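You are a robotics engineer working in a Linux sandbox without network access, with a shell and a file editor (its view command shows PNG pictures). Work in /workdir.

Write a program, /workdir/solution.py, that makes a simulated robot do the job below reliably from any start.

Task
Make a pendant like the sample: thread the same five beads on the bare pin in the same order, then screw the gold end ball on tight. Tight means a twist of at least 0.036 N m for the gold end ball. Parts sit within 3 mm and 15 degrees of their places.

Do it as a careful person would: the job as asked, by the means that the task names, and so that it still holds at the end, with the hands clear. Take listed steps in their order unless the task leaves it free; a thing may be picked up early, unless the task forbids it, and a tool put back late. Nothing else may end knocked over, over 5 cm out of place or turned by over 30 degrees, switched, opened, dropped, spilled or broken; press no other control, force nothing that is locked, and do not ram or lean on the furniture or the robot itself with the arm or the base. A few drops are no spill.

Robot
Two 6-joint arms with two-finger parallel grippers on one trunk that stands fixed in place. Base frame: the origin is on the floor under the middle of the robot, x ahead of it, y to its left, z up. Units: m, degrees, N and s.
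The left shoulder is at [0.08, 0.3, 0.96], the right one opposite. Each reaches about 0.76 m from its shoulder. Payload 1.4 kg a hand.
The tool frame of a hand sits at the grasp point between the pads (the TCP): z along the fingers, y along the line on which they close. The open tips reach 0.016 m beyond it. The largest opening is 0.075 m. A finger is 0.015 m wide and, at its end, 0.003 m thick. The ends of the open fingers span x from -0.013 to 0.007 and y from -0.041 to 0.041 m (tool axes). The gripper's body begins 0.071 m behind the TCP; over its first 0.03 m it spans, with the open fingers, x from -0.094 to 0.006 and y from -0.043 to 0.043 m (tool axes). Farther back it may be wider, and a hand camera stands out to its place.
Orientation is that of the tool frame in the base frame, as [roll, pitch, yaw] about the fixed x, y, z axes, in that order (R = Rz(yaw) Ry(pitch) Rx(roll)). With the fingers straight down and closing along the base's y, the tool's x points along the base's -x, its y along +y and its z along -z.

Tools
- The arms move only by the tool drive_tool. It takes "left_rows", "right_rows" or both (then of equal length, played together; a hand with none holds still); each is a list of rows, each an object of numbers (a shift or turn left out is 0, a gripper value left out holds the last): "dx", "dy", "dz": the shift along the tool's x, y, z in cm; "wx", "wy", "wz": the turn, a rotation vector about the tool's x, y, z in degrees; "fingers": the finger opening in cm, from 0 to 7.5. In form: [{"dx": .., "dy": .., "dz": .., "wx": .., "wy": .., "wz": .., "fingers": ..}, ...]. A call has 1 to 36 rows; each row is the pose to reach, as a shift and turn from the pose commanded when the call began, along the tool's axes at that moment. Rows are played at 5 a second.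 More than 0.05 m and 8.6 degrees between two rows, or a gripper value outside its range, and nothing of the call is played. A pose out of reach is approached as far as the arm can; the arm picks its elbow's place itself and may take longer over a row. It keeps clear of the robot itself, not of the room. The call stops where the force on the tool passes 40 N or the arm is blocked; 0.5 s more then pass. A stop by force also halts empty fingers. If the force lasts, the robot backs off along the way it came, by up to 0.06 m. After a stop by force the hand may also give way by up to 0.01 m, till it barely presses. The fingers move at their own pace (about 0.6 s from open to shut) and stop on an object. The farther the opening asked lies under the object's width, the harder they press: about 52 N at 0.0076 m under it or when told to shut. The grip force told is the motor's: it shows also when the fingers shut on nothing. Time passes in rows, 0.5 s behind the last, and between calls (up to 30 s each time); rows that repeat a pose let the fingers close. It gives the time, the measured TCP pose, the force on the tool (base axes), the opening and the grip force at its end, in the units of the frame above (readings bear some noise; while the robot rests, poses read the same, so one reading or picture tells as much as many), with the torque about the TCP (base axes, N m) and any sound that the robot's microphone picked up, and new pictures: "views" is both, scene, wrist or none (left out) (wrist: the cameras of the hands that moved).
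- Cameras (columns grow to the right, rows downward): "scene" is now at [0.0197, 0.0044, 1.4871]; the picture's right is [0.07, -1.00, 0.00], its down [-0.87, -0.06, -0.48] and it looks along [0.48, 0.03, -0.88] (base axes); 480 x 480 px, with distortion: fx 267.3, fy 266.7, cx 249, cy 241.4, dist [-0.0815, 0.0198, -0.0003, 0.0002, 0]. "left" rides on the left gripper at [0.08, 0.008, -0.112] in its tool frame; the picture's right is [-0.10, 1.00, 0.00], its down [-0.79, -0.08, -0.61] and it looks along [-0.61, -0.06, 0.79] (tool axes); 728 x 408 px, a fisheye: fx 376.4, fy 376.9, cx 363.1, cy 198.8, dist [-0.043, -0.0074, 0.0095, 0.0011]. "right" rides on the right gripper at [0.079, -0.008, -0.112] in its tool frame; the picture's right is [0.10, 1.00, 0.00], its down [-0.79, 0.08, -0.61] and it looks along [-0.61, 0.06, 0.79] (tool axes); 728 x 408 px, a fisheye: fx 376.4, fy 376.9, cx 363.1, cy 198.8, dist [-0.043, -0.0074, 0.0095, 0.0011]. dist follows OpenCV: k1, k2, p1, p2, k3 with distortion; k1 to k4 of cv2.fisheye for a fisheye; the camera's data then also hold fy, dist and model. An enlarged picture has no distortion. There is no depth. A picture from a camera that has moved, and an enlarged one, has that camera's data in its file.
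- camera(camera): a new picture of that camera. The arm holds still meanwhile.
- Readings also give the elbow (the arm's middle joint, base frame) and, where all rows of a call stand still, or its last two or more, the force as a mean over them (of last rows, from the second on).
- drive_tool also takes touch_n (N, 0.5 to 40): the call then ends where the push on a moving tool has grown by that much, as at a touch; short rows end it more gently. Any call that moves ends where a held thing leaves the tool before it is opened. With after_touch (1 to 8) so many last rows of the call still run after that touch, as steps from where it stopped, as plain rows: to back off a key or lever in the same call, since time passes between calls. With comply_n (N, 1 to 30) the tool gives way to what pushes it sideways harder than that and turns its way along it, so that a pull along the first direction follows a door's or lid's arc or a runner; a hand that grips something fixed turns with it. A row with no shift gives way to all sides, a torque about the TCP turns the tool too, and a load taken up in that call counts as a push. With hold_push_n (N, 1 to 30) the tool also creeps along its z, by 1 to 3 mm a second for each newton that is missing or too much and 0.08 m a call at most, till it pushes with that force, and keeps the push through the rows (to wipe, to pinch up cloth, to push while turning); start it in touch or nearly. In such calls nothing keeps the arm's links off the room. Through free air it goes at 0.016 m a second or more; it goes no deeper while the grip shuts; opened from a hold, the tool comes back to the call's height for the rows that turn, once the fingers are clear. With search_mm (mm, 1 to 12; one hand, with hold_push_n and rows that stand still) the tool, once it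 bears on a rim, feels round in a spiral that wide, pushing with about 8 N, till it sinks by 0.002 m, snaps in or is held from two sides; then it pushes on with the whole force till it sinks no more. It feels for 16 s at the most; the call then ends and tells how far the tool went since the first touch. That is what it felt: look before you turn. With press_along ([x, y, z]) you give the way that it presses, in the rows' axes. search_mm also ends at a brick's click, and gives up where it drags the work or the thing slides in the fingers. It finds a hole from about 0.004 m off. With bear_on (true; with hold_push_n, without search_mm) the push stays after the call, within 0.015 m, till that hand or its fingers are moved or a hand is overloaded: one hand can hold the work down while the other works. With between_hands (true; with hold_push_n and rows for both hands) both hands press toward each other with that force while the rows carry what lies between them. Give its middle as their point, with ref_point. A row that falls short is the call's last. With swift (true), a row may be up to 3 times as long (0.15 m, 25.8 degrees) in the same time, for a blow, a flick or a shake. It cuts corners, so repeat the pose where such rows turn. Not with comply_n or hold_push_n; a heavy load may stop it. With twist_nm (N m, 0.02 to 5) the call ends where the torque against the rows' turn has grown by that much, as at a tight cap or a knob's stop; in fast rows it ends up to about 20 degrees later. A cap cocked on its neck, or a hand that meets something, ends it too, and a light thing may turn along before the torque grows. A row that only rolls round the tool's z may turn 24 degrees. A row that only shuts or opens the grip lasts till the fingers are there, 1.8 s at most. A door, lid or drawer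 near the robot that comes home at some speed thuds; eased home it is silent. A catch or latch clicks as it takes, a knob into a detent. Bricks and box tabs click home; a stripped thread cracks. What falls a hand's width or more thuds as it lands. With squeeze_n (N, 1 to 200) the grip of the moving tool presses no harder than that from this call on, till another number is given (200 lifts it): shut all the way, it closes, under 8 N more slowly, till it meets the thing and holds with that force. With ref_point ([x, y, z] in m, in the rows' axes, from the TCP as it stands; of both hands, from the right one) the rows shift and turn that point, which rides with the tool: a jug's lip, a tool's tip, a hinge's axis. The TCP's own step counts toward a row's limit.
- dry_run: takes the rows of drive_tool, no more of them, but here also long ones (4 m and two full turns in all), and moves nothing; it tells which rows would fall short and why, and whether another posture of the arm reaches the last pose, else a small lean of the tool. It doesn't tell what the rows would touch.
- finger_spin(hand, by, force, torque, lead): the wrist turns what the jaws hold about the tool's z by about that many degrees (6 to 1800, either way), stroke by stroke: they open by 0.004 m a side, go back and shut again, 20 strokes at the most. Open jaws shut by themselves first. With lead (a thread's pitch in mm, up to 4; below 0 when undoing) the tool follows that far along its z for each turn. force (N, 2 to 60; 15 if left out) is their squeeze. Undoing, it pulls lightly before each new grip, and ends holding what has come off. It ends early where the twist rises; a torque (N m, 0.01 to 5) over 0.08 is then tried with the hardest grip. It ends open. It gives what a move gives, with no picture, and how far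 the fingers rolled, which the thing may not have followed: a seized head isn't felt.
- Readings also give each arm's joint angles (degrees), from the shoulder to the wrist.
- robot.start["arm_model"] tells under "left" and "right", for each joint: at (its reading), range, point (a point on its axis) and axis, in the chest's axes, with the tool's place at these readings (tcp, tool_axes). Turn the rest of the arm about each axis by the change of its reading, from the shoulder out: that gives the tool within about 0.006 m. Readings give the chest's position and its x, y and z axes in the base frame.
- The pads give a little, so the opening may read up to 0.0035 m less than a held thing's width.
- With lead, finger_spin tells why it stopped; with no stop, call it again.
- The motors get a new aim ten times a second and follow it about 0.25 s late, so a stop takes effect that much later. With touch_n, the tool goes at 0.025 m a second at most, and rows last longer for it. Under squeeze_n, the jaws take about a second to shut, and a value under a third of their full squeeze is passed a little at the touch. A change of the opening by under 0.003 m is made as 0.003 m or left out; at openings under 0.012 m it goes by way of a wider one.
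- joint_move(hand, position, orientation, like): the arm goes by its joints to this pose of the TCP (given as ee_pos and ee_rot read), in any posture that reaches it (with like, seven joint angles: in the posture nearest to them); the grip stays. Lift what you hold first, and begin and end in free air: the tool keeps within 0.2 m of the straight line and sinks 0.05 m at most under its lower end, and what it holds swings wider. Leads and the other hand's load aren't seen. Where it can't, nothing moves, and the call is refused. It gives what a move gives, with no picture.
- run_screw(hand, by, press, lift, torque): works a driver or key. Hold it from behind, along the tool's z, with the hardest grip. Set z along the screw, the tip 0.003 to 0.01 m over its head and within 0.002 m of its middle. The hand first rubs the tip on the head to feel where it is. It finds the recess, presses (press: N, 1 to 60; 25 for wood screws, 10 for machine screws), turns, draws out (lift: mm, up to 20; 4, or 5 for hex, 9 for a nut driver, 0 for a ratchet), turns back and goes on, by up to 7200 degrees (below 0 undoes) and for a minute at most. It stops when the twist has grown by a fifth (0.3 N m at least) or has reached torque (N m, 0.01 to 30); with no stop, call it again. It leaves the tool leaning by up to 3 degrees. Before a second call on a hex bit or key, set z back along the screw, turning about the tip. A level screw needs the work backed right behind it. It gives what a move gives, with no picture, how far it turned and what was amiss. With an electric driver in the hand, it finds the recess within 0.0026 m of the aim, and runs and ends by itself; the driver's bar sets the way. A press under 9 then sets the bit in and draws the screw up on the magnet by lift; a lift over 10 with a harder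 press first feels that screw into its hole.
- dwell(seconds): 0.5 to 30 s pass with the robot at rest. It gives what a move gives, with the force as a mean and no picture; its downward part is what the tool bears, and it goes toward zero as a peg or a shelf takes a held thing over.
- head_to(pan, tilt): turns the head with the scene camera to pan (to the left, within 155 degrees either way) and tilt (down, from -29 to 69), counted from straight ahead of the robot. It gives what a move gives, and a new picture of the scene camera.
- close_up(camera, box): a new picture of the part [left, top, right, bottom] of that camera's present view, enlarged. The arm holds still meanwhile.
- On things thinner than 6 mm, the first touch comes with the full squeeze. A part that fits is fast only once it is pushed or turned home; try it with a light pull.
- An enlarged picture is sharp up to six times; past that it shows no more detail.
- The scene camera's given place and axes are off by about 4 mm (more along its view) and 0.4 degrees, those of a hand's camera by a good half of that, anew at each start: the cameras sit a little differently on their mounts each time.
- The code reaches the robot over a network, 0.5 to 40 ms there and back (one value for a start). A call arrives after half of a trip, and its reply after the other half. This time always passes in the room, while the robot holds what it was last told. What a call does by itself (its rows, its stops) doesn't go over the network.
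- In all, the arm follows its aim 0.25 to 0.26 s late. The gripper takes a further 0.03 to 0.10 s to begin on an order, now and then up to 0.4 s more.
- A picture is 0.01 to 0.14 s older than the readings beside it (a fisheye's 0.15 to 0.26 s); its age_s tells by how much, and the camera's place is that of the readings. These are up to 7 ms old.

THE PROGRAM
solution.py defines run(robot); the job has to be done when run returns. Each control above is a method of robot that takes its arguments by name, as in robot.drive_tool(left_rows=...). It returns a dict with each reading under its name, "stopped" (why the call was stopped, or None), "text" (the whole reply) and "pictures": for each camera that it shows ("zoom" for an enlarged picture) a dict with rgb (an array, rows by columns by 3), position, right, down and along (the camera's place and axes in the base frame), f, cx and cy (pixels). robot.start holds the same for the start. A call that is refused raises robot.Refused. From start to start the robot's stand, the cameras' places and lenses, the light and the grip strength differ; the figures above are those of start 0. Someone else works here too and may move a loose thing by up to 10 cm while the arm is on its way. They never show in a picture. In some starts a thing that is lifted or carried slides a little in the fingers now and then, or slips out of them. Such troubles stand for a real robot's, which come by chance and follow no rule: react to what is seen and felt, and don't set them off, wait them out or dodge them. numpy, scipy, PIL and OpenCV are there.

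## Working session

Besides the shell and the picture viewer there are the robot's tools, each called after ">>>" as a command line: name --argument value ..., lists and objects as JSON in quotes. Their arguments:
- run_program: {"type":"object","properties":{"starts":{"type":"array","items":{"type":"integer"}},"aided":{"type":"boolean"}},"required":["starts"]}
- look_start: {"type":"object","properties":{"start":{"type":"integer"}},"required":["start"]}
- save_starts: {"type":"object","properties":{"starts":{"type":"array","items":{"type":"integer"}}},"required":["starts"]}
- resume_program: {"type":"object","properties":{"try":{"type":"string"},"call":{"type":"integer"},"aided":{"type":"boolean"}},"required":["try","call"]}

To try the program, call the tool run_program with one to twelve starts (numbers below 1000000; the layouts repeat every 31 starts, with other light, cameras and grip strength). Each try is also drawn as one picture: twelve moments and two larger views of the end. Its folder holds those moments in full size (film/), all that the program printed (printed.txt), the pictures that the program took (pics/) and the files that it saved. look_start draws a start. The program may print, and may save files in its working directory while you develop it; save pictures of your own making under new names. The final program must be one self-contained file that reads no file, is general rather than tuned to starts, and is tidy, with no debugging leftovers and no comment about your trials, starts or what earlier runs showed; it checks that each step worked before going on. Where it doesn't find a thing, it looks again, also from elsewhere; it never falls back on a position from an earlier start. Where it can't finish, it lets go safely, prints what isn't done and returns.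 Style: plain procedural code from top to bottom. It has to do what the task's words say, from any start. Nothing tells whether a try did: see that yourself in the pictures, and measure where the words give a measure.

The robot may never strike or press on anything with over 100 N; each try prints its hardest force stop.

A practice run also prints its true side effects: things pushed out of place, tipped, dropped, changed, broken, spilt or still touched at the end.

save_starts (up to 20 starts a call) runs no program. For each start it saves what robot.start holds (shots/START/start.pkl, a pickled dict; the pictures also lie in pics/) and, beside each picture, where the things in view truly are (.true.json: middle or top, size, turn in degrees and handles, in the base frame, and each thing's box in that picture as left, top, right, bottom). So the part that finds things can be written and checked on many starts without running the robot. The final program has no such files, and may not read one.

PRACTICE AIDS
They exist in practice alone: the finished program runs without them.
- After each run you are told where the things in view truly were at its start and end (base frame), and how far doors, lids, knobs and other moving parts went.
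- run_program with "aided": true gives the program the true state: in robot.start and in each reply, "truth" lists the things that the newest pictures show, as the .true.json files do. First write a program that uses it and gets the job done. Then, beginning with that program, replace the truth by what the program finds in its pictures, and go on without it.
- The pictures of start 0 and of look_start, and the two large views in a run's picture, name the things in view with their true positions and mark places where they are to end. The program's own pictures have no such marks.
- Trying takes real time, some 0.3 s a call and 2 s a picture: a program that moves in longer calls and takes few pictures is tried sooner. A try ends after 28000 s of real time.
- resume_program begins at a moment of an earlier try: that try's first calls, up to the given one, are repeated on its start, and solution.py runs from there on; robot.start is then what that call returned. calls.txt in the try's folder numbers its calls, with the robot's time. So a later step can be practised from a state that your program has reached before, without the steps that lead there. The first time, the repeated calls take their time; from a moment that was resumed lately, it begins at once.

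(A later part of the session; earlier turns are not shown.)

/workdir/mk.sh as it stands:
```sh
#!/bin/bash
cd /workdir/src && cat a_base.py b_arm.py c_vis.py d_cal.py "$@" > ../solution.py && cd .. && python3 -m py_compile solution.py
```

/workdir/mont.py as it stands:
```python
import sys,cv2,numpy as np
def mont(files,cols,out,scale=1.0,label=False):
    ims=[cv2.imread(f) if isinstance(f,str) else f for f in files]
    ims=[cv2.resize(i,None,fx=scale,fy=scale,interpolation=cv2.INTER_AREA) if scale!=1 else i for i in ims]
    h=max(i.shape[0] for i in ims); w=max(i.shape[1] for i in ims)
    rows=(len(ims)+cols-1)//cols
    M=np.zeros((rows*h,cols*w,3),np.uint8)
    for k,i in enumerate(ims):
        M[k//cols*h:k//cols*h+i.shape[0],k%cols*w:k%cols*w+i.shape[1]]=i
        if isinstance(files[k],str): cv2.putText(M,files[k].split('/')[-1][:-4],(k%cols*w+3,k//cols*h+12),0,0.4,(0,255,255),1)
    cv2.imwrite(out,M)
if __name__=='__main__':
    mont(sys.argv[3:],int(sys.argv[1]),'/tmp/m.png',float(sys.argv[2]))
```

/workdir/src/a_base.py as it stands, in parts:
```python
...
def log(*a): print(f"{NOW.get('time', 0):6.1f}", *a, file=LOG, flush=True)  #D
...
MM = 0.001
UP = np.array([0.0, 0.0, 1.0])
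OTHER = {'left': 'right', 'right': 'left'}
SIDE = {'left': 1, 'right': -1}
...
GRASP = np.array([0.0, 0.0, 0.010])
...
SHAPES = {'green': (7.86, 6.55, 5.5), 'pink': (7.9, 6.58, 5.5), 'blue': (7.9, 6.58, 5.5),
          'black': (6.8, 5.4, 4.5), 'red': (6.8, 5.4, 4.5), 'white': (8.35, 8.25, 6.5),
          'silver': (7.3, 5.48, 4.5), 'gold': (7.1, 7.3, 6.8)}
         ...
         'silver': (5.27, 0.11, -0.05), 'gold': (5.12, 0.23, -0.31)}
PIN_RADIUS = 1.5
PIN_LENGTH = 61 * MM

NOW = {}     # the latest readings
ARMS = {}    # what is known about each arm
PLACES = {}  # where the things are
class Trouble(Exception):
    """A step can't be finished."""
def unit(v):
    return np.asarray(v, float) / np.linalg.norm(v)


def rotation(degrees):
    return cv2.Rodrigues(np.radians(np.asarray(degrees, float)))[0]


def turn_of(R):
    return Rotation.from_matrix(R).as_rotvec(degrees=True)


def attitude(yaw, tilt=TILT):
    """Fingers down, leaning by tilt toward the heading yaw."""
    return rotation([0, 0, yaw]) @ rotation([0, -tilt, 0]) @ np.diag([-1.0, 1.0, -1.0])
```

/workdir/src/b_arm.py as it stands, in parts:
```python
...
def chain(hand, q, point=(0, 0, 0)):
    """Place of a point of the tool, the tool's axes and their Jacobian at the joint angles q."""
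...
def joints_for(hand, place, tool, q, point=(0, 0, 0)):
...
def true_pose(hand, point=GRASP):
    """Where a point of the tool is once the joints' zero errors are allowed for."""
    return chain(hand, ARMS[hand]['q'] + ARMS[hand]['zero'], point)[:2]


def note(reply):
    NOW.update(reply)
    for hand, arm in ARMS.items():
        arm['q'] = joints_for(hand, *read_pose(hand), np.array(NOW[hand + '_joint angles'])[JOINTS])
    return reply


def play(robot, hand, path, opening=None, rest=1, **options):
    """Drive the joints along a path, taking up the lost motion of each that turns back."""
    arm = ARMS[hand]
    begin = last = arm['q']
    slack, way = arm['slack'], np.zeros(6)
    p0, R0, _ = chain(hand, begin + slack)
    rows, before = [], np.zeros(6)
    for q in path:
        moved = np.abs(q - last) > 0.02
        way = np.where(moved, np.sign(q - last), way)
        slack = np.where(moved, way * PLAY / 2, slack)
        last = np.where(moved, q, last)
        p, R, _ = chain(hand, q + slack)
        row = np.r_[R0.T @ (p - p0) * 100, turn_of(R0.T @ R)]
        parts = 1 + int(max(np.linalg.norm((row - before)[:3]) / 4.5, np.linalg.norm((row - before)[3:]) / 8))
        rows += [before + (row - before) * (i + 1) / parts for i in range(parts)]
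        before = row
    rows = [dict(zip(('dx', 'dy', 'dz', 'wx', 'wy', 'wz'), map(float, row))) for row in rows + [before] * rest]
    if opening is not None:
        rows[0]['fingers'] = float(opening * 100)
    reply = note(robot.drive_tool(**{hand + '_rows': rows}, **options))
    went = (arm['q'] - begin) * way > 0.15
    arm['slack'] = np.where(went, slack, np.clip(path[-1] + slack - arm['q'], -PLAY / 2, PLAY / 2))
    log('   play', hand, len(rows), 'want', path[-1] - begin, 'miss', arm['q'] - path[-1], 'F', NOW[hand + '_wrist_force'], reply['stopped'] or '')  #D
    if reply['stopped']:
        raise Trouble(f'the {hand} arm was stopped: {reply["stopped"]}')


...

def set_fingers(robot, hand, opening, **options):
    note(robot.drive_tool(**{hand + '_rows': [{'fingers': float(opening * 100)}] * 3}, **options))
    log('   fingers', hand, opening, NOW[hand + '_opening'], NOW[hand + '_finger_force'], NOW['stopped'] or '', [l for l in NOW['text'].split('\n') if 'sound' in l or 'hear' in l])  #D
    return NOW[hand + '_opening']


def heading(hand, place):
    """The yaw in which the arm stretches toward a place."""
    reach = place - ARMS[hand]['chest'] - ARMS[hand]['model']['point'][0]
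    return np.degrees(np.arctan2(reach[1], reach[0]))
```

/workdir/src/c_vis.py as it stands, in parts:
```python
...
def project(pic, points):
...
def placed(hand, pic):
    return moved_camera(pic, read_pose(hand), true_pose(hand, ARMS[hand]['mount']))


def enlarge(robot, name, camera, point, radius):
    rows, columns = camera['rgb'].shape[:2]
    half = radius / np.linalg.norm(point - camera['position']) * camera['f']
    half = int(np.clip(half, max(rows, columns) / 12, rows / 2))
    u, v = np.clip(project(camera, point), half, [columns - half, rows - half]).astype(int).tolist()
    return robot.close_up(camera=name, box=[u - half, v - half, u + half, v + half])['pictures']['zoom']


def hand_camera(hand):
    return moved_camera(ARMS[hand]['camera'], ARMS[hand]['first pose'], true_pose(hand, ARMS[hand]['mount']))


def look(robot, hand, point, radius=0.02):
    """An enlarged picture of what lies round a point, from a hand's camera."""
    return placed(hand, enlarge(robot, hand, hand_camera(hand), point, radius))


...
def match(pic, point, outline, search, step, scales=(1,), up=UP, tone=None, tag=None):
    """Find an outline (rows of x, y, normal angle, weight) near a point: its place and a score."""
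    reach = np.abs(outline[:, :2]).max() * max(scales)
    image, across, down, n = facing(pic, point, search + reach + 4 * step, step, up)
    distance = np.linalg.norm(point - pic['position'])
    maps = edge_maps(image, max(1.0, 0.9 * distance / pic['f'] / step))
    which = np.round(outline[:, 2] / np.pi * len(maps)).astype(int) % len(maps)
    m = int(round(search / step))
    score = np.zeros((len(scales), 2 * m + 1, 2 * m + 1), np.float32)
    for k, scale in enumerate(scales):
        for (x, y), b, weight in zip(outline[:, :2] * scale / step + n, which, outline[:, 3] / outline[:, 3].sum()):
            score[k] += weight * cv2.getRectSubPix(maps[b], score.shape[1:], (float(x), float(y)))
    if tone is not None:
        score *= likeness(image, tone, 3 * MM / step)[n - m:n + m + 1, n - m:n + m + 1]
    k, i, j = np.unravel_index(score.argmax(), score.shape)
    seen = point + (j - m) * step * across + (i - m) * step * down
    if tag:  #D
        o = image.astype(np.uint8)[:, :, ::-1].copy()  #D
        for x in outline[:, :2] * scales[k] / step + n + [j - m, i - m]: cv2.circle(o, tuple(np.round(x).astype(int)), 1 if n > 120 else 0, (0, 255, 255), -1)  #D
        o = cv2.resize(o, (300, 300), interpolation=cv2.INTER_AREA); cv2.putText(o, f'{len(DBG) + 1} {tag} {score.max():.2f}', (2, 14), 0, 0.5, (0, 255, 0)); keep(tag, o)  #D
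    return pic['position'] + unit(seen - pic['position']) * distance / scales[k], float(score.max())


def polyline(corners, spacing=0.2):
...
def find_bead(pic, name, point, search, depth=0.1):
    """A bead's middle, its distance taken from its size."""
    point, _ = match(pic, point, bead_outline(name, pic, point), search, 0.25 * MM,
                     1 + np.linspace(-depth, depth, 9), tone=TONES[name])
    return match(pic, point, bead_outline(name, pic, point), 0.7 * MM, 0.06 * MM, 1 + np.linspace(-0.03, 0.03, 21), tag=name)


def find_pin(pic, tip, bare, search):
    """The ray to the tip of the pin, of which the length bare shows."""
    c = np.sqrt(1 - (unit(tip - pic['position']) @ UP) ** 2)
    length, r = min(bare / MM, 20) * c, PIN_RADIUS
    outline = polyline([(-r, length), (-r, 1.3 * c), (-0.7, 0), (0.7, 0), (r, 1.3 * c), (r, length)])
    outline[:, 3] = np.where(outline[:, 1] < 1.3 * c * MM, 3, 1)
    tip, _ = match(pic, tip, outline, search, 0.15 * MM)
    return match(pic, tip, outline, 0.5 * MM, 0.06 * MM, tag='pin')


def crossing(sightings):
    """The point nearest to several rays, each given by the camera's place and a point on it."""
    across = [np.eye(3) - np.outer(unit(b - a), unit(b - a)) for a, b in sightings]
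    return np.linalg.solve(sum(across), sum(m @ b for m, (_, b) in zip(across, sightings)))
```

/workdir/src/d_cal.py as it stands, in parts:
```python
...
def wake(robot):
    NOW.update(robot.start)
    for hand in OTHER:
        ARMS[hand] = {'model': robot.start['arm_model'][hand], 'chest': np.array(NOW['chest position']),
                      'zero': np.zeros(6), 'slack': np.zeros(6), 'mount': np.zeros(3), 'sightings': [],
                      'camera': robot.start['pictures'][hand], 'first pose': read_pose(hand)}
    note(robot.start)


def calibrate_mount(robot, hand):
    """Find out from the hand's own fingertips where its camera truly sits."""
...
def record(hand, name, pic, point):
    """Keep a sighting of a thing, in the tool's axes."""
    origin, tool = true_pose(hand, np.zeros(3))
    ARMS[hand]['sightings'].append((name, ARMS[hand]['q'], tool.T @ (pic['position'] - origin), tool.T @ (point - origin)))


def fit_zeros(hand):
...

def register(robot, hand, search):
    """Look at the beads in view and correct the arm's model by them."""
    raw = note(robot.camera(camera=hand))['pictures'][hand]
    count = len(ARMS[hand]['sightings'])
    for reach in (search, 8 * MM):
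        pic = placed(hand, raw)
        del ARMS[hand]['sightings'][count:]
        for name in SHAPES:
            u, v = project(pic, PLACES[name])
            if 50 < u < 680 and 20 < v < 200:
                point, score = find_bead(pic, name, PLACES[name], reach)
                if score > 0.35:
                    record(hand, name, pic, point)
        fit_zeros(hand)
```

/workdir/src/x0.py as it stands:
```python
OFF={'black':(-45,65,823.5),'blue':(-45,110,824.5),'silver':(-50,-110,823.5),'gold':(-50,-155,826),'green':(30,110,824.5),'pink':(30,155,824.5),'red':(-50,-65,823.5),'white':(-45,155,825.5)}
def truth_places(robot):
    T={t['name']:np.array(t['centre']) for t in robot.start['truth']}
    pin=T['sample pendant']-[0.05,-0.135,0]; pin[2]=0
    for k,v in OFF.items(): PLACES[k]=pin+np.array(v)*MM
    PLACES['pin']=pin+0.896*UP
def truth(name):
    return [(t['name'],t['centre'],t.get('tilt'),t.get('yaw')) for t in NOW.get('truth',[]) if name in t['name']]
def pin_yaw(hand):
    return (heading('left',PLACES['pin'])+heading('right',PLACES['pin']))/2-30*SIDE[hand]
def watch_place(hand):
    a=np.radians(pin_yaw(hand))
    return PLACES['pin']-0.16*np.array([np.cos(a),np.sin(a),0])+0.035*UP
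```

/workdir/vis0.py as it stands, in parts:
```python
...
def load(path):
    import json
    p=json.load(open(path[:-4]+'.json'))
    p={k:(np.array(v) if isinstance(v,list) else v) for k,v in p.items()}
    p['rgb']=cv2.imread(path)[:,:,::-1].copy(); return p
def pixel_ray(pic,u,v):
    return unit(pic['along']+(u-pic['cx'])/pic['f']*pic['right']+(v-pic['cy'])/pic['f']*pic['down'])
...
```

```bash
cd /workdir
cd runs/011_start5 && ls d*.jpg | tr '\n' ' ' | cut -c1-1500; python3 ../../mont.py 6 0.7 $(ls d*green.jpg | sed -n '5,10p') $(ls d*silver.jpg | sed -n '5,10p') $(ls d*pin.jpg | sed -n '1,6p')
```

```text
d001_tip.jpg d002_tip.jpg d003_tip.jpg d004_tip.jpg d005_green.jpg d006_pink.jpg d007_blue.jpg d008_black.jpg d009_white.jpg d010_green.jpg d011_pink.jpg d012_blue.jpg d013_black.jpg d014_red.jpg d015_white.jpg d016_green.jpg d017_pink.jpg d018_blue.jpg d019_black.jpg d020_red.jpg d021_white.jpg d022_silver.jpg d023_gold.jpg d024_green.jpg d025_pink.jpg d026_blue.jpg d027_black.jpg d028_red.jpg d029_white.jpg d030_silver.jpg d031_gold.jpg d032_pin.jpg d033_black.jpg d034_red.jpg d035_silver.jpg d036_gold.jpg d037_black.jpg d038_red.jpg d039_silver.jpg d040_gold.jpg d041_green.jpg d042_pink.jpg d043_blue.jpg d044_black.jpg d045_red.jpg d046_white.jpg d047_silver.jpg d048_gold.jpg d049_green.jpg d050_pink.jpg d051_blue.jpg d052_black.jpg d053_red.jpg d054_white.jpg d055_silver.jpg d056_gold.jpg d057_pin.jpg d058_green.jpg d059_green.jpg d060_green.jpg d061_green.jpg d062_green.jpg d063_green.jpg d064_green.jpg d065_pin.jpg d066_green.jpg d067_pin.jpg d068_green.jpg d069_pin.jpg d070_green.jpg d071_pin.jpg d072_green.jpg d073_pin.jpg d074_green.jpg d075_pin.jpg d076_green.jpg d077_pin.jpg d078_green.jpg d079_pin.jpg d080_green.jpg d081_pin.jpg d082_green.jpg d083_pin.jpg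 d084_green.jpg d085_silver.jpg d086_silver.jpg d087_silver.jpg d088_silver.jpg d089_silver.jpg d090_silver.jpg d091_silver.jpg d092_pin.jpg d093_silver.jpg d094_pin.jpg d095_silver.jpg d096_pin.jpg d097_silver.jpg d098_pin.jpg d099_silver.jpg d100_pin.jpg d101_silver.jpg d102_pin.jpg d103_silver.jpg d104_pin.jpg
```

View /tmp/m.png

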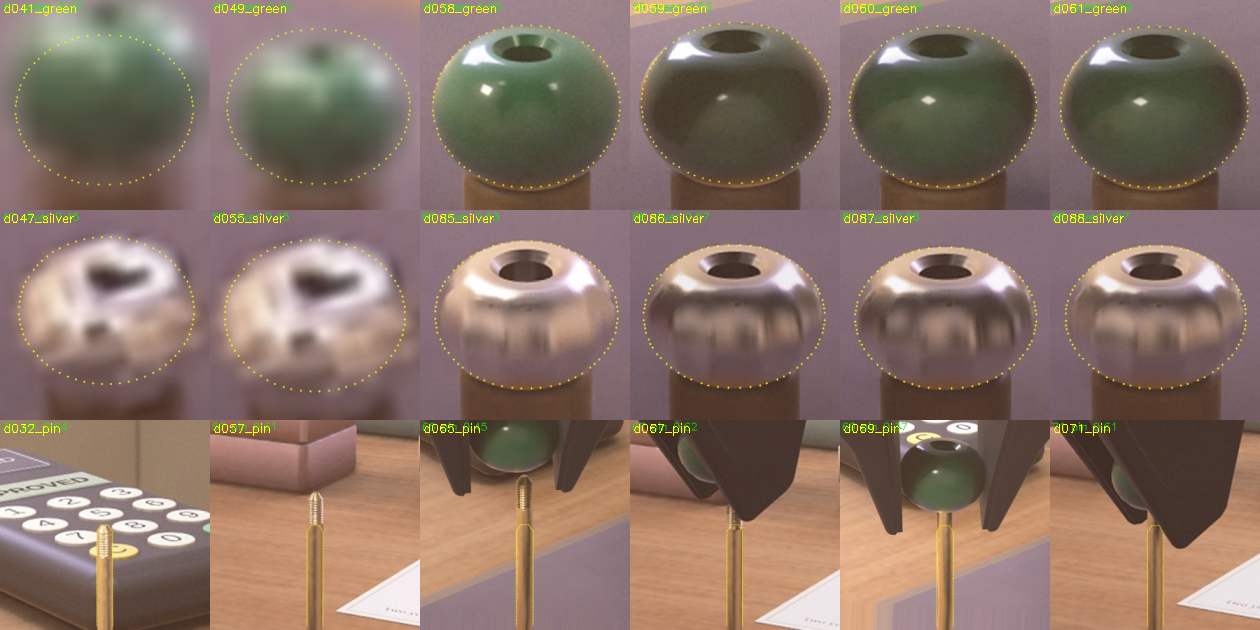

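```bash
cd /workdir/src && python3 - <<'E'
s=open('b_arm.py').read()
a=s.index('def play('); b=s.index('def set_fingers')
s=s[:a]+'''def play(robot, hand, path, opening=None, **options):
    """Command a path of joint angles. Gives the reason why it was cut short, if it was."""
    arm = ARMS[hand]
    for k in range(0, len(path), 36):
        p0, R0, _ = chain(hand, arm['aim'])
        rows = []
        for q in path[k:k + 36]:
            p, R, _ = chain(hand, q)
            row = np.r_[R0.T @ (p - p0) * 100, turn_of(R0.T @ R)].tolist()
            rows.append(dict(zip(('dx', 'dy', 'dz', 'wx', 'wy', 'wz'), row)))
        if opening is not None:
            rows[0]['fingers'] = float(opening * 100)
        stopped = note(robot.drive_tool(**{hand + '_rows': rows}, **options))['stopped']
        arm['aim'] = arm['q'] if stopped else q
        if stopped:
            log('   stopped', hand, stopped)  #D
            return stopped
    return None


def aimed_pose(hand, point=GRASP):
    return chain(hand, ARMS[hand]['aim'] + ARMS[hand]['zero'], point)[:2]


def path_through(hand, poses, point=GRASP):
    arm = ARMS[hand]
    q, path = arm['aim'] + arm['zero'], []
    for place, tool in poses:
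        q = joints_for(hand, place, tool, q, point)
        path.append(q - arm['zero'])
    return path


def line(start, end, pace):
    """Poses along a straight line with an even turn."""
    turn = turn_of(end[1] @ start[1].T)
    count = 1 + int(max(np.linalg.norm(end[0] - start[0]) / pace, np.linalg.norm(turn) / 6))
    return [(start[0] + share * (end[0] - start[0]), rotation(share * turn) @ start[1])
            for share in np.arange(1, count + 1) / count]


def travel(robot, hand, stops, opening=None, pace=0.025, point=GRASP):
    """Carry a point of the tool along straight lines through some poses (place, axes)."""
    poses = [aimed_pose(hand, point)]
    for stop in stops:
        poses += line(poses[-1], stop, pace)
    stopped = play(robot, hand, path_through(hand, poses[1:] + poses[-1:], point), opening)
    if stopped:
        raise Trouble(f'the {hand} arm was stopped: {stopped}')


'''+s[b:]
s=s.replace('''    note(robot.drive_tool(**{hand + '_rows': [{'fingers': float(opening * 100)}] * 3}, **options))
''','''    play(robot, hand, [ARMS[hand]['aim']] * 3, opening, **options)
''')
open('b_arm.py','w').write(s)
s=open('d_cal.py').read()
s=s.replace("'slack': np.zeros(6), ","").replace("    note(robot.start)\n","    note(robot.start)\n    for arm in ARMS.values():\n        arm['aim'] = arm['q']\n")
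open('d_cal.py','w').write(s)
E
cat > x3.py <<'E'
def run(robot):
    wake(robot); truth_places(robot)
    hand='right'; arm=ARMS[hand]
    p,R=true_pose(hand); tool=attitude(pin_yaw(hand)); T0=PLACES['pin']+0.022*UP
    travel(robot,hand,[(p+0.09*UP,R),(T0+0.02*UP,tool)],opening=0.03)
    B=np.array([0.42,1.4,-1.0,0.6,0.54,0.54]); out={}
    fwd=np.cross(tool[:,1],UP); F=np.array([fwd,tool[:,1],UP])
    for mode in ('none','lat','full'):
        E=[]
        for rep in range(2):
            bias=np.zeros(3)
            travel(robot,hand,[(T0+0.03*UP+(0.03*tool[:,1]+0.02*fwd)*(2*rep-1),tool)])
            for k in range(5):
                T=T0+bias; top=(T+0.02*UP,tool)
                poses=line(aimed_pose(hand),top,0.01); path=path_through(hand,poses)
                wave=np.linspace(1,0,16)*np.array([1,1,-1,-1]*4)
                if mode=='full': path+=[path[-1]+B*s for s in wave]
                if mode=='lat': path+=path_through(hand,[(top[0]+tool[:,1]*0.004*s,tool) for s in wave])
                path+=path_through(hand,line(top,(T,tool),0.0025)+[(T,tool)]*2)
                play(robot,hand,path); miss=true_pose(hand)[0]-T0; row=[F@miss]
                for j in range(1,5):
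                    travel(robot,hand,[(T-0.003*j*UP,tool)],pace=0.002); row.append(F@(true_pose(hand)[0]-T0))
                bias-=miss*(1 if k==0 else 0.6); E.append(np.array(row)/MM)
        out[mode]=np.array(E).reshape(2,5,5,3)
    pickle.dump(out,open('o.pkl','wb'))
E
cd .. && ./mk.sh x0.py x3.py
```

```text
(no output)
```

>>> run_program --starts '[7,1,6]' --aided true

```text
start 7: the program ran to its end; ended at 322 s after 157 calls; force stops 0; side effects: none; picture: runs/017_start7/film.png
truly, at the start (base frame, m): green glass bead middle [0.555, 0.11, 0.824], turned -90.0 degrees; fluted silver bead middle [0.475, -0.11, 0.823], turned -90.0 degrees; white pearl bead middle [0.48, 0.155, 0.825], turned -90.0 degrees; pink glass bead middle [0.555, 0.155, 0.824], turned -90.0 degrees; black glass bead middle [0.48, 0.065, 0.823], turned -90.0 degrees; gold end ball middle [0.475, -0.155, 0.826], turned -90.0 degrees; blue glass bead middle [0.48, 0.11, 0.824], turned -90.0 degrees; sample pendant middle [0.575, -0.135, 0.861], turned -90.0 degrees; red glass bead middle [0.475, -0.065, 0.823], turned -90.0 degrees; packing drawer middle [0.603, 0.25, 0.699], slid to 0.0 (shut 0.0, open 0.28); bare pendant pin middle [0.525, 0.0, 0.857], turned -90.0 degrees; bead board middle [0.525, 0.0, 0.816], turned -90.0 degrees; terminal enter key middle [0.701, -0.174, 0.827], slid to -0.0 (shut 0.0, open 0.002); terminal zero key middle [0.701, -0.15, 0.827], slid to -0.0 (shut 0.0, open 0.002); terminal clear key middle [0.701, -0.126, 0.827], slid to -0.0 (shut 0.0, open 0.002); terminal eight key middle [0.722, -0.15, 0.827], slid to -0.0 (shut 0.0, open 0.002)
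truly, at the end (base frame, m): green glass bead middle [0.555, 0.11, 0.824], turned -90.0 degrees; fluted silver bead middle [0.475, -0.11, 0.823], turned -90.0 degrees; white pearl bead middle [0.48, 0.155, 0.825], turned -90.0 degrees; pink glass bead middle [0.555, 0.155, 0.824], turned -90.0 degrees; black glass bead middle [0.48, 0.065, 0.823], turned -90.0 degrees; gold end ball middle [0.475, -0.155, 0.826], turned -90.0 degrees; bare pendant pin middle [0.525, 0.0, 0.857], turned -90.0 degrees; bead board middle [0.525, 0.0, 0.816], turned -90.0 degrees; red glass bead middle [0.475, -0.065, 0.823], turned -90.0 degrees; blue glass bead middle [0.48, 0.11, 0.824], turned -90.0 degrees; sample pendant middle [0.575, -0.135, 0.861], turned -90.0 degrees; terminal clear key middle [0.701, -0.126, 0.827], slid to -0.0 (shut 0.0, open 0.002); pink gift card middle [0.73, -0.035, 0.8], turned -2.0 degrees; terminal zero key middle [0.701, -0.15, 0.827], slid to -0.0 (shut 0.0, open 0.002); terminal seven key middle [0.722, -0.126, 0.827], slid to -0.0 (shut 0.0, open 0.002); guarantee card middle [0.75, 0.048, 0.8], turned -90.0 degrees
truly, parts that move: packing drawer slides from 0 (shut) to 280 (open) mm: 0 at the start, 0 to 0 on the way, 0 at the end; terminal enter key slides from 0 (shut) to 2 (open) mm: -0 at the start, -0 to -0 on the way, -0 at the end; terminal zero key slides from 0 (shut) to 2 (open) mm: -0 at the start, -0 to -0 on the way, -0 at the end; terminal clear key slides from 0 (shut) to 2 (open) mm: -0 at the start, -0 to -0 on the way, -0 at the end; terminal eight key slides from 0 (shut) to 2 (open) mm: -0 at the start, -0 to -0 on the way, -0 at the end; terminal seven key slides from 0 (shut) to 2 (open) mm: -0 at the start, -0 to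 -0 on the way, -0 at the end

start 1: the program ran to its end; ended at 319 s after 157 calls; force stops 0; side effects: none; picture: runs/017_start1/film.png
truly, at the start (base frame, m): green glass bead middle [0.505, 0.16, 0.824], turned -90.0 degrees; fluted silver bead middle [0.425, -0.06, 0.823], turned -90.0 degrees; white pearl bead middle [0.43, 0.205, 0.825], turned -90.0 degrees; pink glass bead middle [0.505, 0.205, 0.824], turned -90.0 degrees; black glass bead middle [0.43, 0.115, 0.823], turned -90.0 degrees; gold end ball middle [0.425, -0.105, 0.826], turned -90.0 degrees; blue glass bead middle [0.43, 0.16, 0.824], turned -90.0 degrees; packing drawer middle [0.553, 0.3, 0.699], slid to 0.0 (shut 0.0, open 0.28); sample pendant middle [0.525, -0.085, 0.861], turned -90.0 degrees; bare pendant pin middle [0.475, 0.05, 0.857], turned -90.0 degrees; bead board middle [0.475, 0.05, 0.816], turned -90.0 degrees; red glass bead middle [0.425, -0.015, 0.823], turned -90.0 degrees; terminal enter key middle [0.651, -0.124, 0.827], slid to -0.0 (shut 0.0, open 0.002); terminal zero key middle [0.651, -0.1, 0.827], slid to -0.0 (shut 0.0, open 0.002); terminal nine key middle [0.672, -0.124, 0.827], slid to -0.0 (shut 0.0, open 0.002); terminal clear key middle [0.651, -0.076, 0.827], slid to -0.0 (shut 0.0, open 0.002)
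truly, at the end (base frame, m): green glass bead middle [0.505, 0.16, 0.824], turned -90.0 degrees; fluted silver bead middle [0.425, -0.06, 0.823], turned -90.0 degrees; white pearl bead middle [0.43, 0.205, 0.825], turned -90.0 degrees; pink glass bead middle [0.505, 0.205, 0.824], turned -90.0 degrees; black glass bead middle [0.43, 0.115, 0.823], turned -90.0 degrees; gold end ball middle [0.425, -0.105, 0.826], turned -90.0 degrees; bare pendant pin middle [0.475, 0.05, 0.857], turned -90.0 degrees; bead board middle [0.475, 0.05, 0.816], turned -90.0 degrees; red glass bead middle [0.425, -0.015, 0.823], turned -90.0 degrees; sample pendant middle [0.525, -0.085, 0.861], turned -90.0 degrees; blue glass bead middle [0.43, 0.16, 0.824], turned -90.0 degrees; terminal clear key middle [0.651, -0.076, 0.827], slid to -0.0 (shut 0.0, open 0.002); pink gift card middle [0.68, 0.015, 0.8], turned -2.0 degrees; terminal zero key middle [0.651, -0.1, 0.827], slid to -0.0 (shut 0.0, open 0.002); packing drawer middle [0.553, 0.3, 0.699], slid to 0.0 (shut 0.0, open 0.28); terminal seven key middle [0.672, -0.076, 0.827], slid to -0.0 (shut 0.0, open 0.002)
truly, parts that move: packing drawer slides from 0 (shut) to 280 (open) mm: 0 at the start, 0 to 0 on the way, 0 at the end; terminal enter key slides from 0 (shut) to 2 (open) mm: -0 at the start, -0 to -0 on the way, -0 at the end; terminal zero key slides from 0 (shut) to 2 (open) mm: -0 at the start, -0 to -0 on the way, -0 at the end; terminal nine key slides from 0 (shut) to 2 (open) mm: -0 at the start, -0 to -0 on the way, -0 at the end; terminal clear key slides from 0 (shut) to 2 (open) mm: -0 at the start, -0 to -0 on the way, -0 at the end; terminal seven key slides from 0 (shut) to 2 (open) mm: -0 at the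 start, -0 to -0 on the way, -0 at the end

start 6: the program ran to its end; ended at 314 s after 157 calls; force stops 0; side effects: none; picture: runs/017_start6/film.png
truly, at the start (base frame, m): green glass bead middle [0.405, 0.06, 0.824], turned -90.0 degrees; fluted silver bead middle [0.325, -0.16, 0.823], turned -90.0 degrees; white pearl bead middle [0.33, 0.105, 0.825], turned -90.0 degrees; pink glass bead middle [0.405, 0.105, 0.824], turned -90.0 degrees; black glass bead middle [0.33, 0.015, 0.823], turned -90.0 degrees; gold end ball middle [0.325, -0.205, 0.826], turned -90.0 degrees; sample pendant middle [0.425, -0.185, 0.861], turned -90.0 degrees; terminal enter key middle [0.551, -0.224, 0.827], slid to -0.0 (shut 0.0, open 0.002); terminal zero key middle [0.551, -0.2, 0.827], slid to -0.0 (shut 0.0, open 0.002); terminal nine key middle [0.572, -0.224, 0.827], slid to -0.0 (shut 0.0, open 0.002); terminal clear key middle [0.551, -0.176, 0.827], slid to -0.0 (shut 0.0, open 0.002); terminal eight key middle [0.572, -0.2, 0.827], slid to -0.0 (shut 0.0, open 0.002); red glass bead middle [0.325, -0.115, 0.823], turned -90.0 degrees; terminal six key middle [0.593, -0.224, 0.827], slid to -0.0 (shut 0.0, open 0.002); packing drawer middle [0.453, 0.2, 0.699], slid to 0.0 (shut 0.0, open 0.28); terminal seven key middle [0.572, -0.176, 0.827], slid to -0.0 (shut 0.0, open 0.002)
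truly, at the end (base frame, m): green glass bead middle [0.405, 0.06, 0.824], turned -90.0 degrees; fluted silver bead middle [0.325, -0.16, 0.823], turned -90.0 degrees; white pearl bead middle [0.33, 0.105, 0.825], turned -90.0 degrees; pink glass bead middle [0.405, 0.105, 0.824], turned -90.0 degrees; black glass bead middle [0.33, 0.015, 0.823], turned -90.0 degrees; gold end ball middle [0.325, -0.205, 0.826], turned -90.0 degrees; bare pendant pin middle [0.375, -0.05, 0.857], turned -90.0 degrees; bead board middle [0.375, -0.05, 0.816], turned -90.0 degrees; red glass bead middle [0.325, -0.115, 0.823], turned -90.0 degrees; sample pendant middle [0.425, -0.185, 0.861], turned -90.0 degrees; blue glass bead middle [0.33, 0.06, 0.824], turned -90.0 degrees; packing drawer middle [0.453, 0.2, 0.699], slid to 0.0 (shut 0.0, open 0.28); terminal clear key middle [0.551, -0.176, 0.827], slid to -0.0 (shut 0.0, open 0.002); pink gift card middle [0.58, -0.085, 0.8], turned -2.0 degrees; terminal zero key middle [0.551, -0.2, 0.827], slid to -0.0 (shut 0.0, open 0.002); terminal seven key middle [0.572, -0.176, 0.827], slid to -0.0 (shut 0.0, open 0.002)
truly, parts that move: terminal enter key slides from 0 (shut) to 2 (open) mm: -0 at the start, -0 to -0 on the way, -0 at the end; terminal zero key slides from 0 (shut) to 2 (open) mm: -0 at the start, -0 to -0 on the way, -0 at the end; terminal nine key slides from 0 (shut) to 2 (open) mm: -0 at the start, -0 to -0 on the way, -0 at the end; terminal clear key slides from 0 (shut) to 2 (open) mm: -0 at the start, -0 to -0 on the way, -0 at the end; terminal eight key slides from 0 (shut) to 2 (open) mm: -0 at the start, -0 to -0 on the way, -0 at the end; terminal six key slides from 0 (shut) to 2 (open) mm: -0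 at the start, -0 to -0 on the way, -0 at the end; packing drawer slides from 0 (shut) to 280 (open) mm: 0 at the start, 0 to 0 on the way, 0 at the end; terminal seven key slides from 0 (shut) to 2 (open) mm: -0 at the start, -0 to -0 on the way, -0 at the end
```

```bash
cd /workdir && python3 - <<'E'
import pickle,numpy as np
np.set_printoptions(linewidth=200,suppress=True,precision=1)
for s in (7,1,6):
    o=pickle.load(open(f'runs/017_start{s}/o.pkl','rb'))
    for k,E in o.items():
        H=E[:,1:,0].reshape(-1,3); D=(E[:,:,1:]-E[:,:,:1]).reshape(-1,4,3)
        print(s,k,'first',E[:,0,0].ravel(),'hover rms',np.sqrt((H**2).mean(0)),'| rad',D[...,0].mean(0),D[...,0].std(0),'lat',D[...,1].mean(0),D[...,1].std(0),'z',D[...,2].mean(0))
E
```

```text
7 none first [-0.5 -0.6  7.2 -0.1  0.  -3.8] hover rms [0.7 0.3 1.9] | rad [0.1 0.3 0.4 0.4] [0.6 0.6 0.7 0.7] lat [0.1 0.1 0.1 0.2] [0.2 0.3 0.3 0.3] z [-2.6 -4.5 -7.2 -9.8]
7 lat first [ 2.1  1.1  7.6  0.9 -0.6 -6.2] hover rms [0.9 0.8 3.1] | rad [0.  0.1 0.2 0.4] [0.4 0.5 0.8 0.7] lat [-0.1  0.  -0.   0.2] [0.3 0.4 0.3 0.5] z [-3.  -5.2 -7.8 -9.8]
7 full first [2.7 0.4 1.3 4.  0.3 0. ] hover rms [0.7 0.6 1.8] | rad [-0.1 -0.1  0.3  0.3] [0.4 0.5 0.5 0.5] lat [ 0.   0.   0.1 -0.1] [0.1 0.2 0.2 0.3] z [-2.5 -5.1 -7.1 -9.3]
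1 none first [ 0.4 -1.1  7.1  1.7  0.3 -0.5] hover rms [0.7 0.4 2.2] | rad [-0.1  0.1  0.3  0.4] [0.7 0.6 0.8 0.7] lat [0.  0.  0.3 0.1] [0.3 0.3 0.2 0.3] z [-2.9 -5.  -7.1 -9.8]
1 lat first [ 1.5  0.1  5.2  1.9 -0.2 -4.9] hover rms [0.8 0.3 1.8] | rad [0.1 0.1 0.4 0.4] [0.6 0.6 0.7 0.6] lat [0.1 0.1 0.3 0. ] [0.3 0.2 0.3 0.3] z [-2.4 -5.  -7.3 -9.5]
1 full first [ 3.6 -0.4  1.6  3.8 -0.9  1.9] hover rms [0.8 0.5 2. ] | rad [0.2 0.6 0.5 0.6] [0.6 0.6 0.5 0.6] lat [0.1 0.1 0.1 0.2] [0.5 0.4 0.5 0.4] z [-2.1 -4.1 -6.6 -9. ]
6 none first [0.5 0.3 4.5 1.1 0.3 3.1] hover rms [0.9 0.3 0.8] | rad [-0.4 -0.   0.3  0.3] [0.5 0.7 0.7 0.7] lat [-0.1 -0.  -0.1 -0. ] [0.3 0.3 0.3 0.3] z [ -2.7  -5.4  -7.9 -11.2]
6 lat first [ 1.7  0.   3.1  3.1 -0.1  3.7] hover rms [0.6 0.4 0.5] | rad [0.1 0.3 0.2 0.3] [0.4 0.4 0.4 0.5] lat [0.  0.1 0.  0.3] [0.3 0.4 0.4 0.5] z [ -3.2  -5.9  -9.1 -12.1]
6 full first [3.7 1.6 3.4 5.  1.4 3.4] hover rms [0.4 0.7 0.4] | rad [0.1 0.3 0.3 0.2] [0.6 0.6 0.5 0.5] lat [-0.1  0.2  0.2 -0.1] [0.4 0.5 0.6 0.4] z [ -3.   -6.   -8.8 -12.2]
```

```bash
cd /workdir/src && python3 - <<'E'
s=open('c_vis.py').read()
a=s.index('def find_pin('); b=s.index('def crossing')
s=s[:a]+'''def strip(xs, top, bottom, normal, weight):
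    """Outline rows that fill some upright lines (mm) and share a weight."""
    rows = np.array([[x * MM, y * MM, normal, 1] for x in xs for y in np.arange(top, bottom, 0.25)])
    return rows * [1, 1, 1, weight / len(rows)]


def find_pin(pic, tip, bare, search):
    """The ray to the tip of the pin: a blunt cone on a ribbed thread, on a smooth shaft."""
    r, length = PIN_RADIUS, np.clip(bare / MM - 2, 7, 22)
    cone = polyline([(-r + 0.1, 1.3), (-0.6, 0), (0.6, 0), (r - 0.1, 1.3)])
    outline = np.r_[cone * [1, 1, 1, 1 / len(cone)],
                    strip((-r + 0.1, r - 0.1), 1.4, PIN_THREAD, 0, 0.7),
                    strip((-0.6, 0, 0.6), 1.5, PIN_THREAD, np.pi / 2, 1),
                    strip((-r, r), PIN_THREAD, length, 0, length / 12),
                    strip((-0.6, 0, 0.6), PIN_THREAD + 0.4, length, np.pi / 2, -length / 40),
                    strip((-r, r), -4, -1, 0, -0.4)]
    outline[:, 1] *= np.sqrt(1 - (unit(tip - pic['position']) @ UP) ** 2)
    tip, _ = match(pic, tip, outline, search, 0.1 * MM)
    return match(pic, tip, outline, 0.4 * MM, 0.06 * MM, tag='pin')


'''+s[b:]
s=s.replace("outline[:, 3] / outline[:, 3].sum()","outline[:, 3] / np.maximum(outline[:, 3], 0).sum()")
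open('c_vis.py','w').write(s)
s=open('a_base.py').read()
s=s.replace("PIN_RADIUS = 1.5\n","PIN_RADIUS = 1.5\nPIN_THREAD = 6.5\n")
open('a_base.py','w').write(s)
E
cd .. && ./mk.sh x0.py && cat > off.py <<'E'
import os,sys,glob,json,shutil
sys.path.insert(0,'/workdir')
from vis0 import load,pixel_ray
from mont import mont
shutil.rmtree('/tmp/off',ignore_errors=True); os.makedirs('/tmp/off'); os.chdir('/tmp/off')
exec(''.join(open('/workdir/src/'+f).read() for f in sorted(os.listdir('/workdir/src')) if f[1]=='_' and f[0]<'x'))
def show(cols,scale,pat='*'): mont([cv2.imread(f) for f in sorted(glob.glob(f'/tmp/off/d*{pat}.jpg'))],cols,'/tmp/m.png',scale)
E
python3 - <<'E'
exec(open('/workdir/off.py').read())
import time
for run,ids,pin in (('011_start5',[10,17,39,40,71+8,81,85,86,92,93],[0.425,-0.05,0.896]),('013_start7',None,[0.525,0,0.896])):
    fs=sorted(glob.glob(f'/workdir/runs/{run}/pics/*zoom.png'))
    fs=[f for f in fs if int(f.split('/')[-1][:3]) in ids] if ids else fs[::10][:4]
    for f in fs:
        p=load(f); d=np.linalg.norm(p['position']-pin); t=time.time()
        r=find_pin(p,p['position']+pixel_ray(p,364,364)*d,0.061,0.014); print(f[-12:],round(r[1],2),round(time.time()-t,2),end='; ')
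show(7,0.6)
E
```

```text
010_zoom.png 0.5 0.7; 017_zoom.png 0.44 0.64; 039_zoom.png 0.32 0.54; 040_zoom.png 0.39 0.63; 079_zoom.png 0.2 0.6; 081_zoom.png 0.1 0.6; 085_zoom.png 0.34 0.55; 086_zoom.png 0.46 0.6; 092_zoom.png 0.35 0.6; 093_zoom.png 0.45 0.63; 006_zoom.png 0.36 0.55; 028_zoom.png 0.29 0.55; 051_zoom.png 0.28 0.54; 073_zoom.png 0.35 0.52; 
```

View /tmp/m.png

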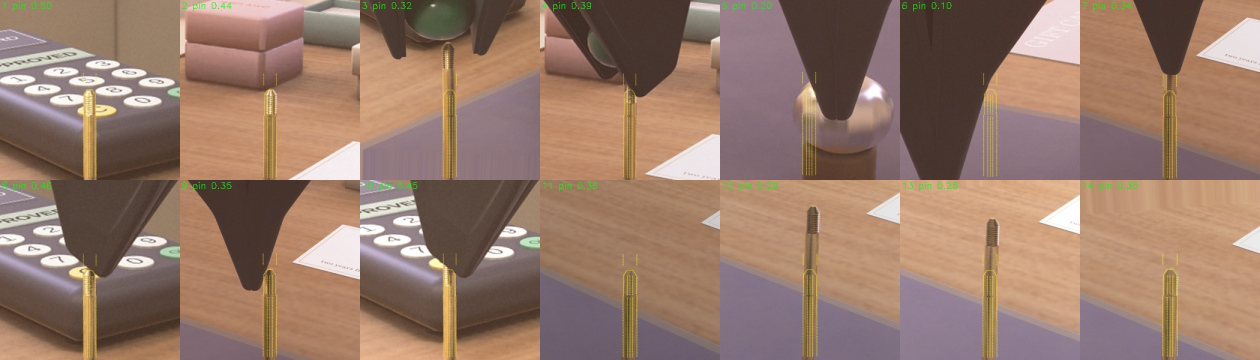

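```bash
cd /workdir/src && python3 - <<'E'
s=open('c_vis.py').read()
a=s.index('    r, length = PIN_RADIUS'); b=s.index('def crossing')
s=s[:a]+'''    r, length = PIN_RADIUS, np.clip(bare / MM - 2, 7, 22)
    cone = polyline([(-r + 0.1, 1.3), (-0.6, 0), (0.6, 0), (r - 0.1, 1.3)])
    head = np.r_[cone * [1, 1, 1, 1 / len(cone)],
                 strip((-r + 0.1, r - 0.1), 1.4, PIN_THREAD, 0, 0.7),
                 strip((-0.8, 0, 0.8), 1.5, PIN_THREAD, np.pi / 2, 1.5),
                 strip((-0.5, 0, 0.5), 1.5, PIN_THREAD, 0, -0.3),
                 strip((-r, -0.5, 0.5, r), -4, -1, 0, -0.8)]
    foreshorten = [1, np.sqrt(1 - (unit(tip - pic['position']) @ UP) ** 2), 1, 1]
    shaft = strip((-r, r), PIN_THREAD, length, 0, min(1, (length - PIN_THREAD) / 6))
    tip, _ = match(pic, tip, np.r_[head, shaft * [1, 1, 1, 0.7]] * foreshorten, search, 0.1 * MM)
    return match(pic, tip, np.r_[head, shaft * [1, 1, 1, 2]] * foreshorten, 0.4 * MM, 0.06 * MM, tag='pin')


'''+s[b:]
open('c_vis.py','w').write(s)
E
cd .. && python3 - <<'E'
exec(open('/workdir/off.py').read())
import time
for run,ids,pin in (('011_start5',[10,17,39,40],[0.425,-0.05,0.896]),('013_start7',None,[0.525,0,0.896])):
    fs=sorted(glob.glob(f'/workdir/runs/{run}/pics/*zoom.png'))
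    fs=[f for f in fs if int(f.split('/')[-1][:3]) in ids] if ids else fs[::4][:10]
    for f in fs:
        p=load(f); d=np.linalg.norm(p['position']-pin); t=time.time()
        r=find_pin(p,p['position']+pixel_ray(p,364,364)*d,0.061,0.022); print(f[-12:],round(r[1],2),round(time.time()-t,2),end='; ')
show(7,0.6)
E
```

```text
010_zoom.png 0.45 0.99; 017_zoom.png 0.4 0.88; 039_zoom.png 0.33 0.81; 040_zoom.png 0.27 0.93; 006_zoom.png 0.36 0.74; 015_zoom.png 0.34 0.75; 024_zoom.png 0.31 0.75; 033_zoom.png 0.34 0.78; 042_zoom.png 0.29 0.74; 051_zoom.png 0.32 0.68; 060_zoom.png 0.31 0.69; 069_zoom.png 0.33 0.72; 078_zoom.png 0.33 0.69; 087_zoom.png 0.31 0.68; 
```

View /tmp/m.png

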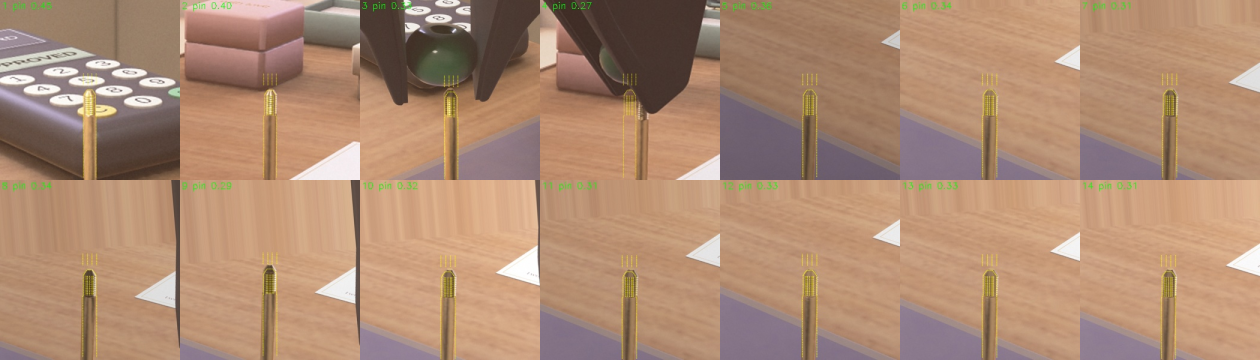

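```bash
cd /workdir/src && python3 - <<'E'
s=open('b_arm.py').read()
b=s.index('def set_fingers')
s=s[:b]+'''def creep_to(robot, hand, target, sideways, height, point=GRASP, stride=4 * MM, tries=14):
    """Ease a point of the tool to a target; the joints' friction is outdone by aiming past it."""
    for _ in range(tries):
        miss = target - true_pose(hand, point)[0]
        log('     creep', hand, miss / MM, NOW[hand + '_wrist_force'])  #D
        if np.linalg.norm(miss[:2]) < sideways and abs(miss[2]) < height:
            return True
        aim, tool = aimed_pose(hand, point)
        step = np.clip(miss * [0.6, 0.6, 0.8], -stride, stride)
        travel(robot, hand, [(aim + step, tool)], pace=2 * MM, point=point)
    return False


'''+s[b:]
open('b_arm.py','w').write(s)
s=open('d_cal.py').read()
a=s.index('def register(')
s=s[:a]+'''def in_view(hand, point):
    camera = hand_camera(hand)
    u, v = project(camera, point)
    return 70 < u < 660 and 25 < v < 175


def register(robot, hand, search):
    """Look at the beads in view and correct the arm's model by them."""
    raw = {name: enlarge(robot, hand, hand_camera(hand), PLACES[name], search + 0.012)
           for name in SHAPES if in_view(hand, PLACES[name])}
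    count = len(ARMS[hand]['sightings'])
    for reach in (search, 6 * MM):
        del ARMS[hand]['sightings'][count:]
        for name, picture in raw.items():
            pic = placed(hand, picture)
            point, score = find_bead(pic, name, PLACES[name], reach)
            if score > 0.35:
                record(hand, name, pic, point)
        fit_zeros(hand)
'''
open('d_cal.py','w').write(s)
E
cat > x4.py <<'E'
def prepare(robot):
    wake(robot); truth_places(robot)
    for hand in OTHER:
        p,R=true_pose(hand)
        travel(robot,hand,[(p+0.09*UP,R)],opening=0.034)
        calibrate_mount(robot,hand)
    for hand in OTHER:
        P=PLACES['pin']+[-0.10,0.20*SIDE[hand],0.06]
        travel(robot,hand,[(P,attitude(heading(hand,P)-25*SIDE[hand],20))],opening=0.075)
        register(robot,hand,0.03)
        travel(robot,hand,[(watch_place(hand),attitude(pin_yaw(hand)))])
        register(robot,hand,0.012)
        pic=look(robot,hand,PLACES['pin'])
        tip,sc=find_pin(pic,PLACES['pin'],PIN_LENGTH,8*MM)
        log('pin',hand,(tip-PLACES['pin'])/MM,sc)
        record(hand,'pin',pic,tip); fit_zeros(hand)
def in_hand(robot,hand,name,held):
    p,R=true_pose(hand,held)
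    b,sc=find_bead(look(robot,hand,p),name,p,4*MM,0.04)
    log('held',(held+R.T@(b-p))/MM,round(sc,2),NOW[hand+'_opening'])
    return held+R.T@(b-p)
def pick(robot,hand,name):
    tool=attitude(heading(hand,PLACES[name]))
    bead=PLACES[name]
    above=bead+0.02*UP-0.01*tool[:,2]
    travel(robot,hand,[(np.r_[above[:2],PLACES['pin'][2]+0.02],tool),(above,tool)],opening=0.03)
    for k in range(4):
        pic=look(robot,hand,bead)
        bead,sc=find_bead(pic,name,bead,10*MM if k==0 else 4*MM)
        p,R=true_pose(hand); miss=R.T@(bead-p)
        log('pick',name,k,'miss',miss/MM,'score',round(sc,2),'vs map',(bead-PLACES[name])/MM)
        if (np.abs(miss)<np.array([1.5,0.6,1.8])*MM).all(): break
        if k==0: travel(robot,hand,[(aimed_pose(hand)[0]+bead+0.006*UP-p,tool)],pace=0.005)
        creep_to(robot,hand,bead,0.7*MM,1.2*MM)
    set_fingers(robot,hand,0,squeeze_n=10)
    in_hand(robot,hand,name,GRASP)
    travel(robot,hand,[(aimed_pose(hand)[0]+0.035*UP,tool)],pace=0.008)
    return in_hand(robot,hand,name,GRASP)
def offset(robot,hand,name,held,bare):
    rows=[]; bead=true_pose(hand,held)[0]; gap=bead-PLACES['pin']
    for h in (hand,OTHER[hand]):
        pic=look(robot,h,PLACES['pin']+0.004*UP)
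        tip,s1=find_pin(pic,PLACES['pin'],bare,5*MM)
        b,s2=find_bead(pic,name,bead if h==hand else tip+gap,2*MM if h==hand else 5*MM,0.02)
        ray=unit(b-pic['position'])
        b=pic['position']+ray*((tip-pic['position']+gap)@ray)
        gap=b-tip
        rows.append((gap-ray,gap))
        log('  view',h,'tip',(tip-PLACES['pin'])/MM,round(s1,2),'bead-tip',gap/MM,round(s2,2))
    return crossing(rows)
def line_up(robot,hand,name,held,bare):
    half=SHAPES[name][2]*MM; tool=attitude(pin_yaw(hand))
    P=PLACES['pin']+0.015*UP; p,R=true_pose(hand,held)
    travel(robot,hand,[(np.r_[p[:2],P[2]+0.015],R),(P+0.015*UP,tool)],point=held)
    travel(robot,hand,[(P+0.004*UP,tool)],point=held,pace=0.004)
    creep_to(robot,hand,P,1.5*MM,2*MM,held)
    for k in range(2):
        d=offset(robot,hand,name,held,bare); tip=true_pose(hand,held)[0]-d
        log('thread',name,k,d/MM,'tip vs map',(tip-PLACES['pin'])/MM)
        creep_to(robot,hand,tip+0.014*UP,0.6*MM,2*MM,held)
    creep_to(robot,hand,tip+(half+0.002)*UP,0.7*MM,1.5*MM,held)
    return tip
def back_off(robot,hand):
    p,R=aimed_pose(hand)
    travel(robot,hand,[(p-0.03*R[:,2],R)],pace=0.01)
    travel(robot,hand,[(watch_place(hand),attitude(pin_yaw(hand)))],opening=0.075)
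def store(name,**k):
    pickle.dump((ARMS,PLACES,k),open(name+'.pkl','wb')); log('STORED',name)
def run(robot):
    prepare(robot)
    bare=PIN_LENGTH
    for name in ('green','silver','white','pink','black'):
        hand='left' if PLACES[name][1]>PLACES['pin'][1] else 'right'
        held=pick(robot,hand,name)
        tip=line_up(robot,hand,name,held,bare)
        creep_to(robot,hand,tip-0.003*UP,2*MM,1.5*MM,held,3*MM,8)
        in_hand(robot,hand,name,held); look(robot,OTHER[hand],PLACES['pin'])
        set_fingers(robot,hand,0.03)
        bare-=2*SHAPES[name][2]*MM
        back_off(robot,hand)
    store('beads')
    held=pick(robot,'right','gold')
    tip=line_up(robot,'right','gold',held,bare)
    store('ball',held=held,tip=tip)
E
sed -i 's/-30\*SIDE\[hand\]/-25*SIDE[hand]/' x0.py; cd .. && ./mk.sh x0.py x4.py
```

```text
(no output)
```

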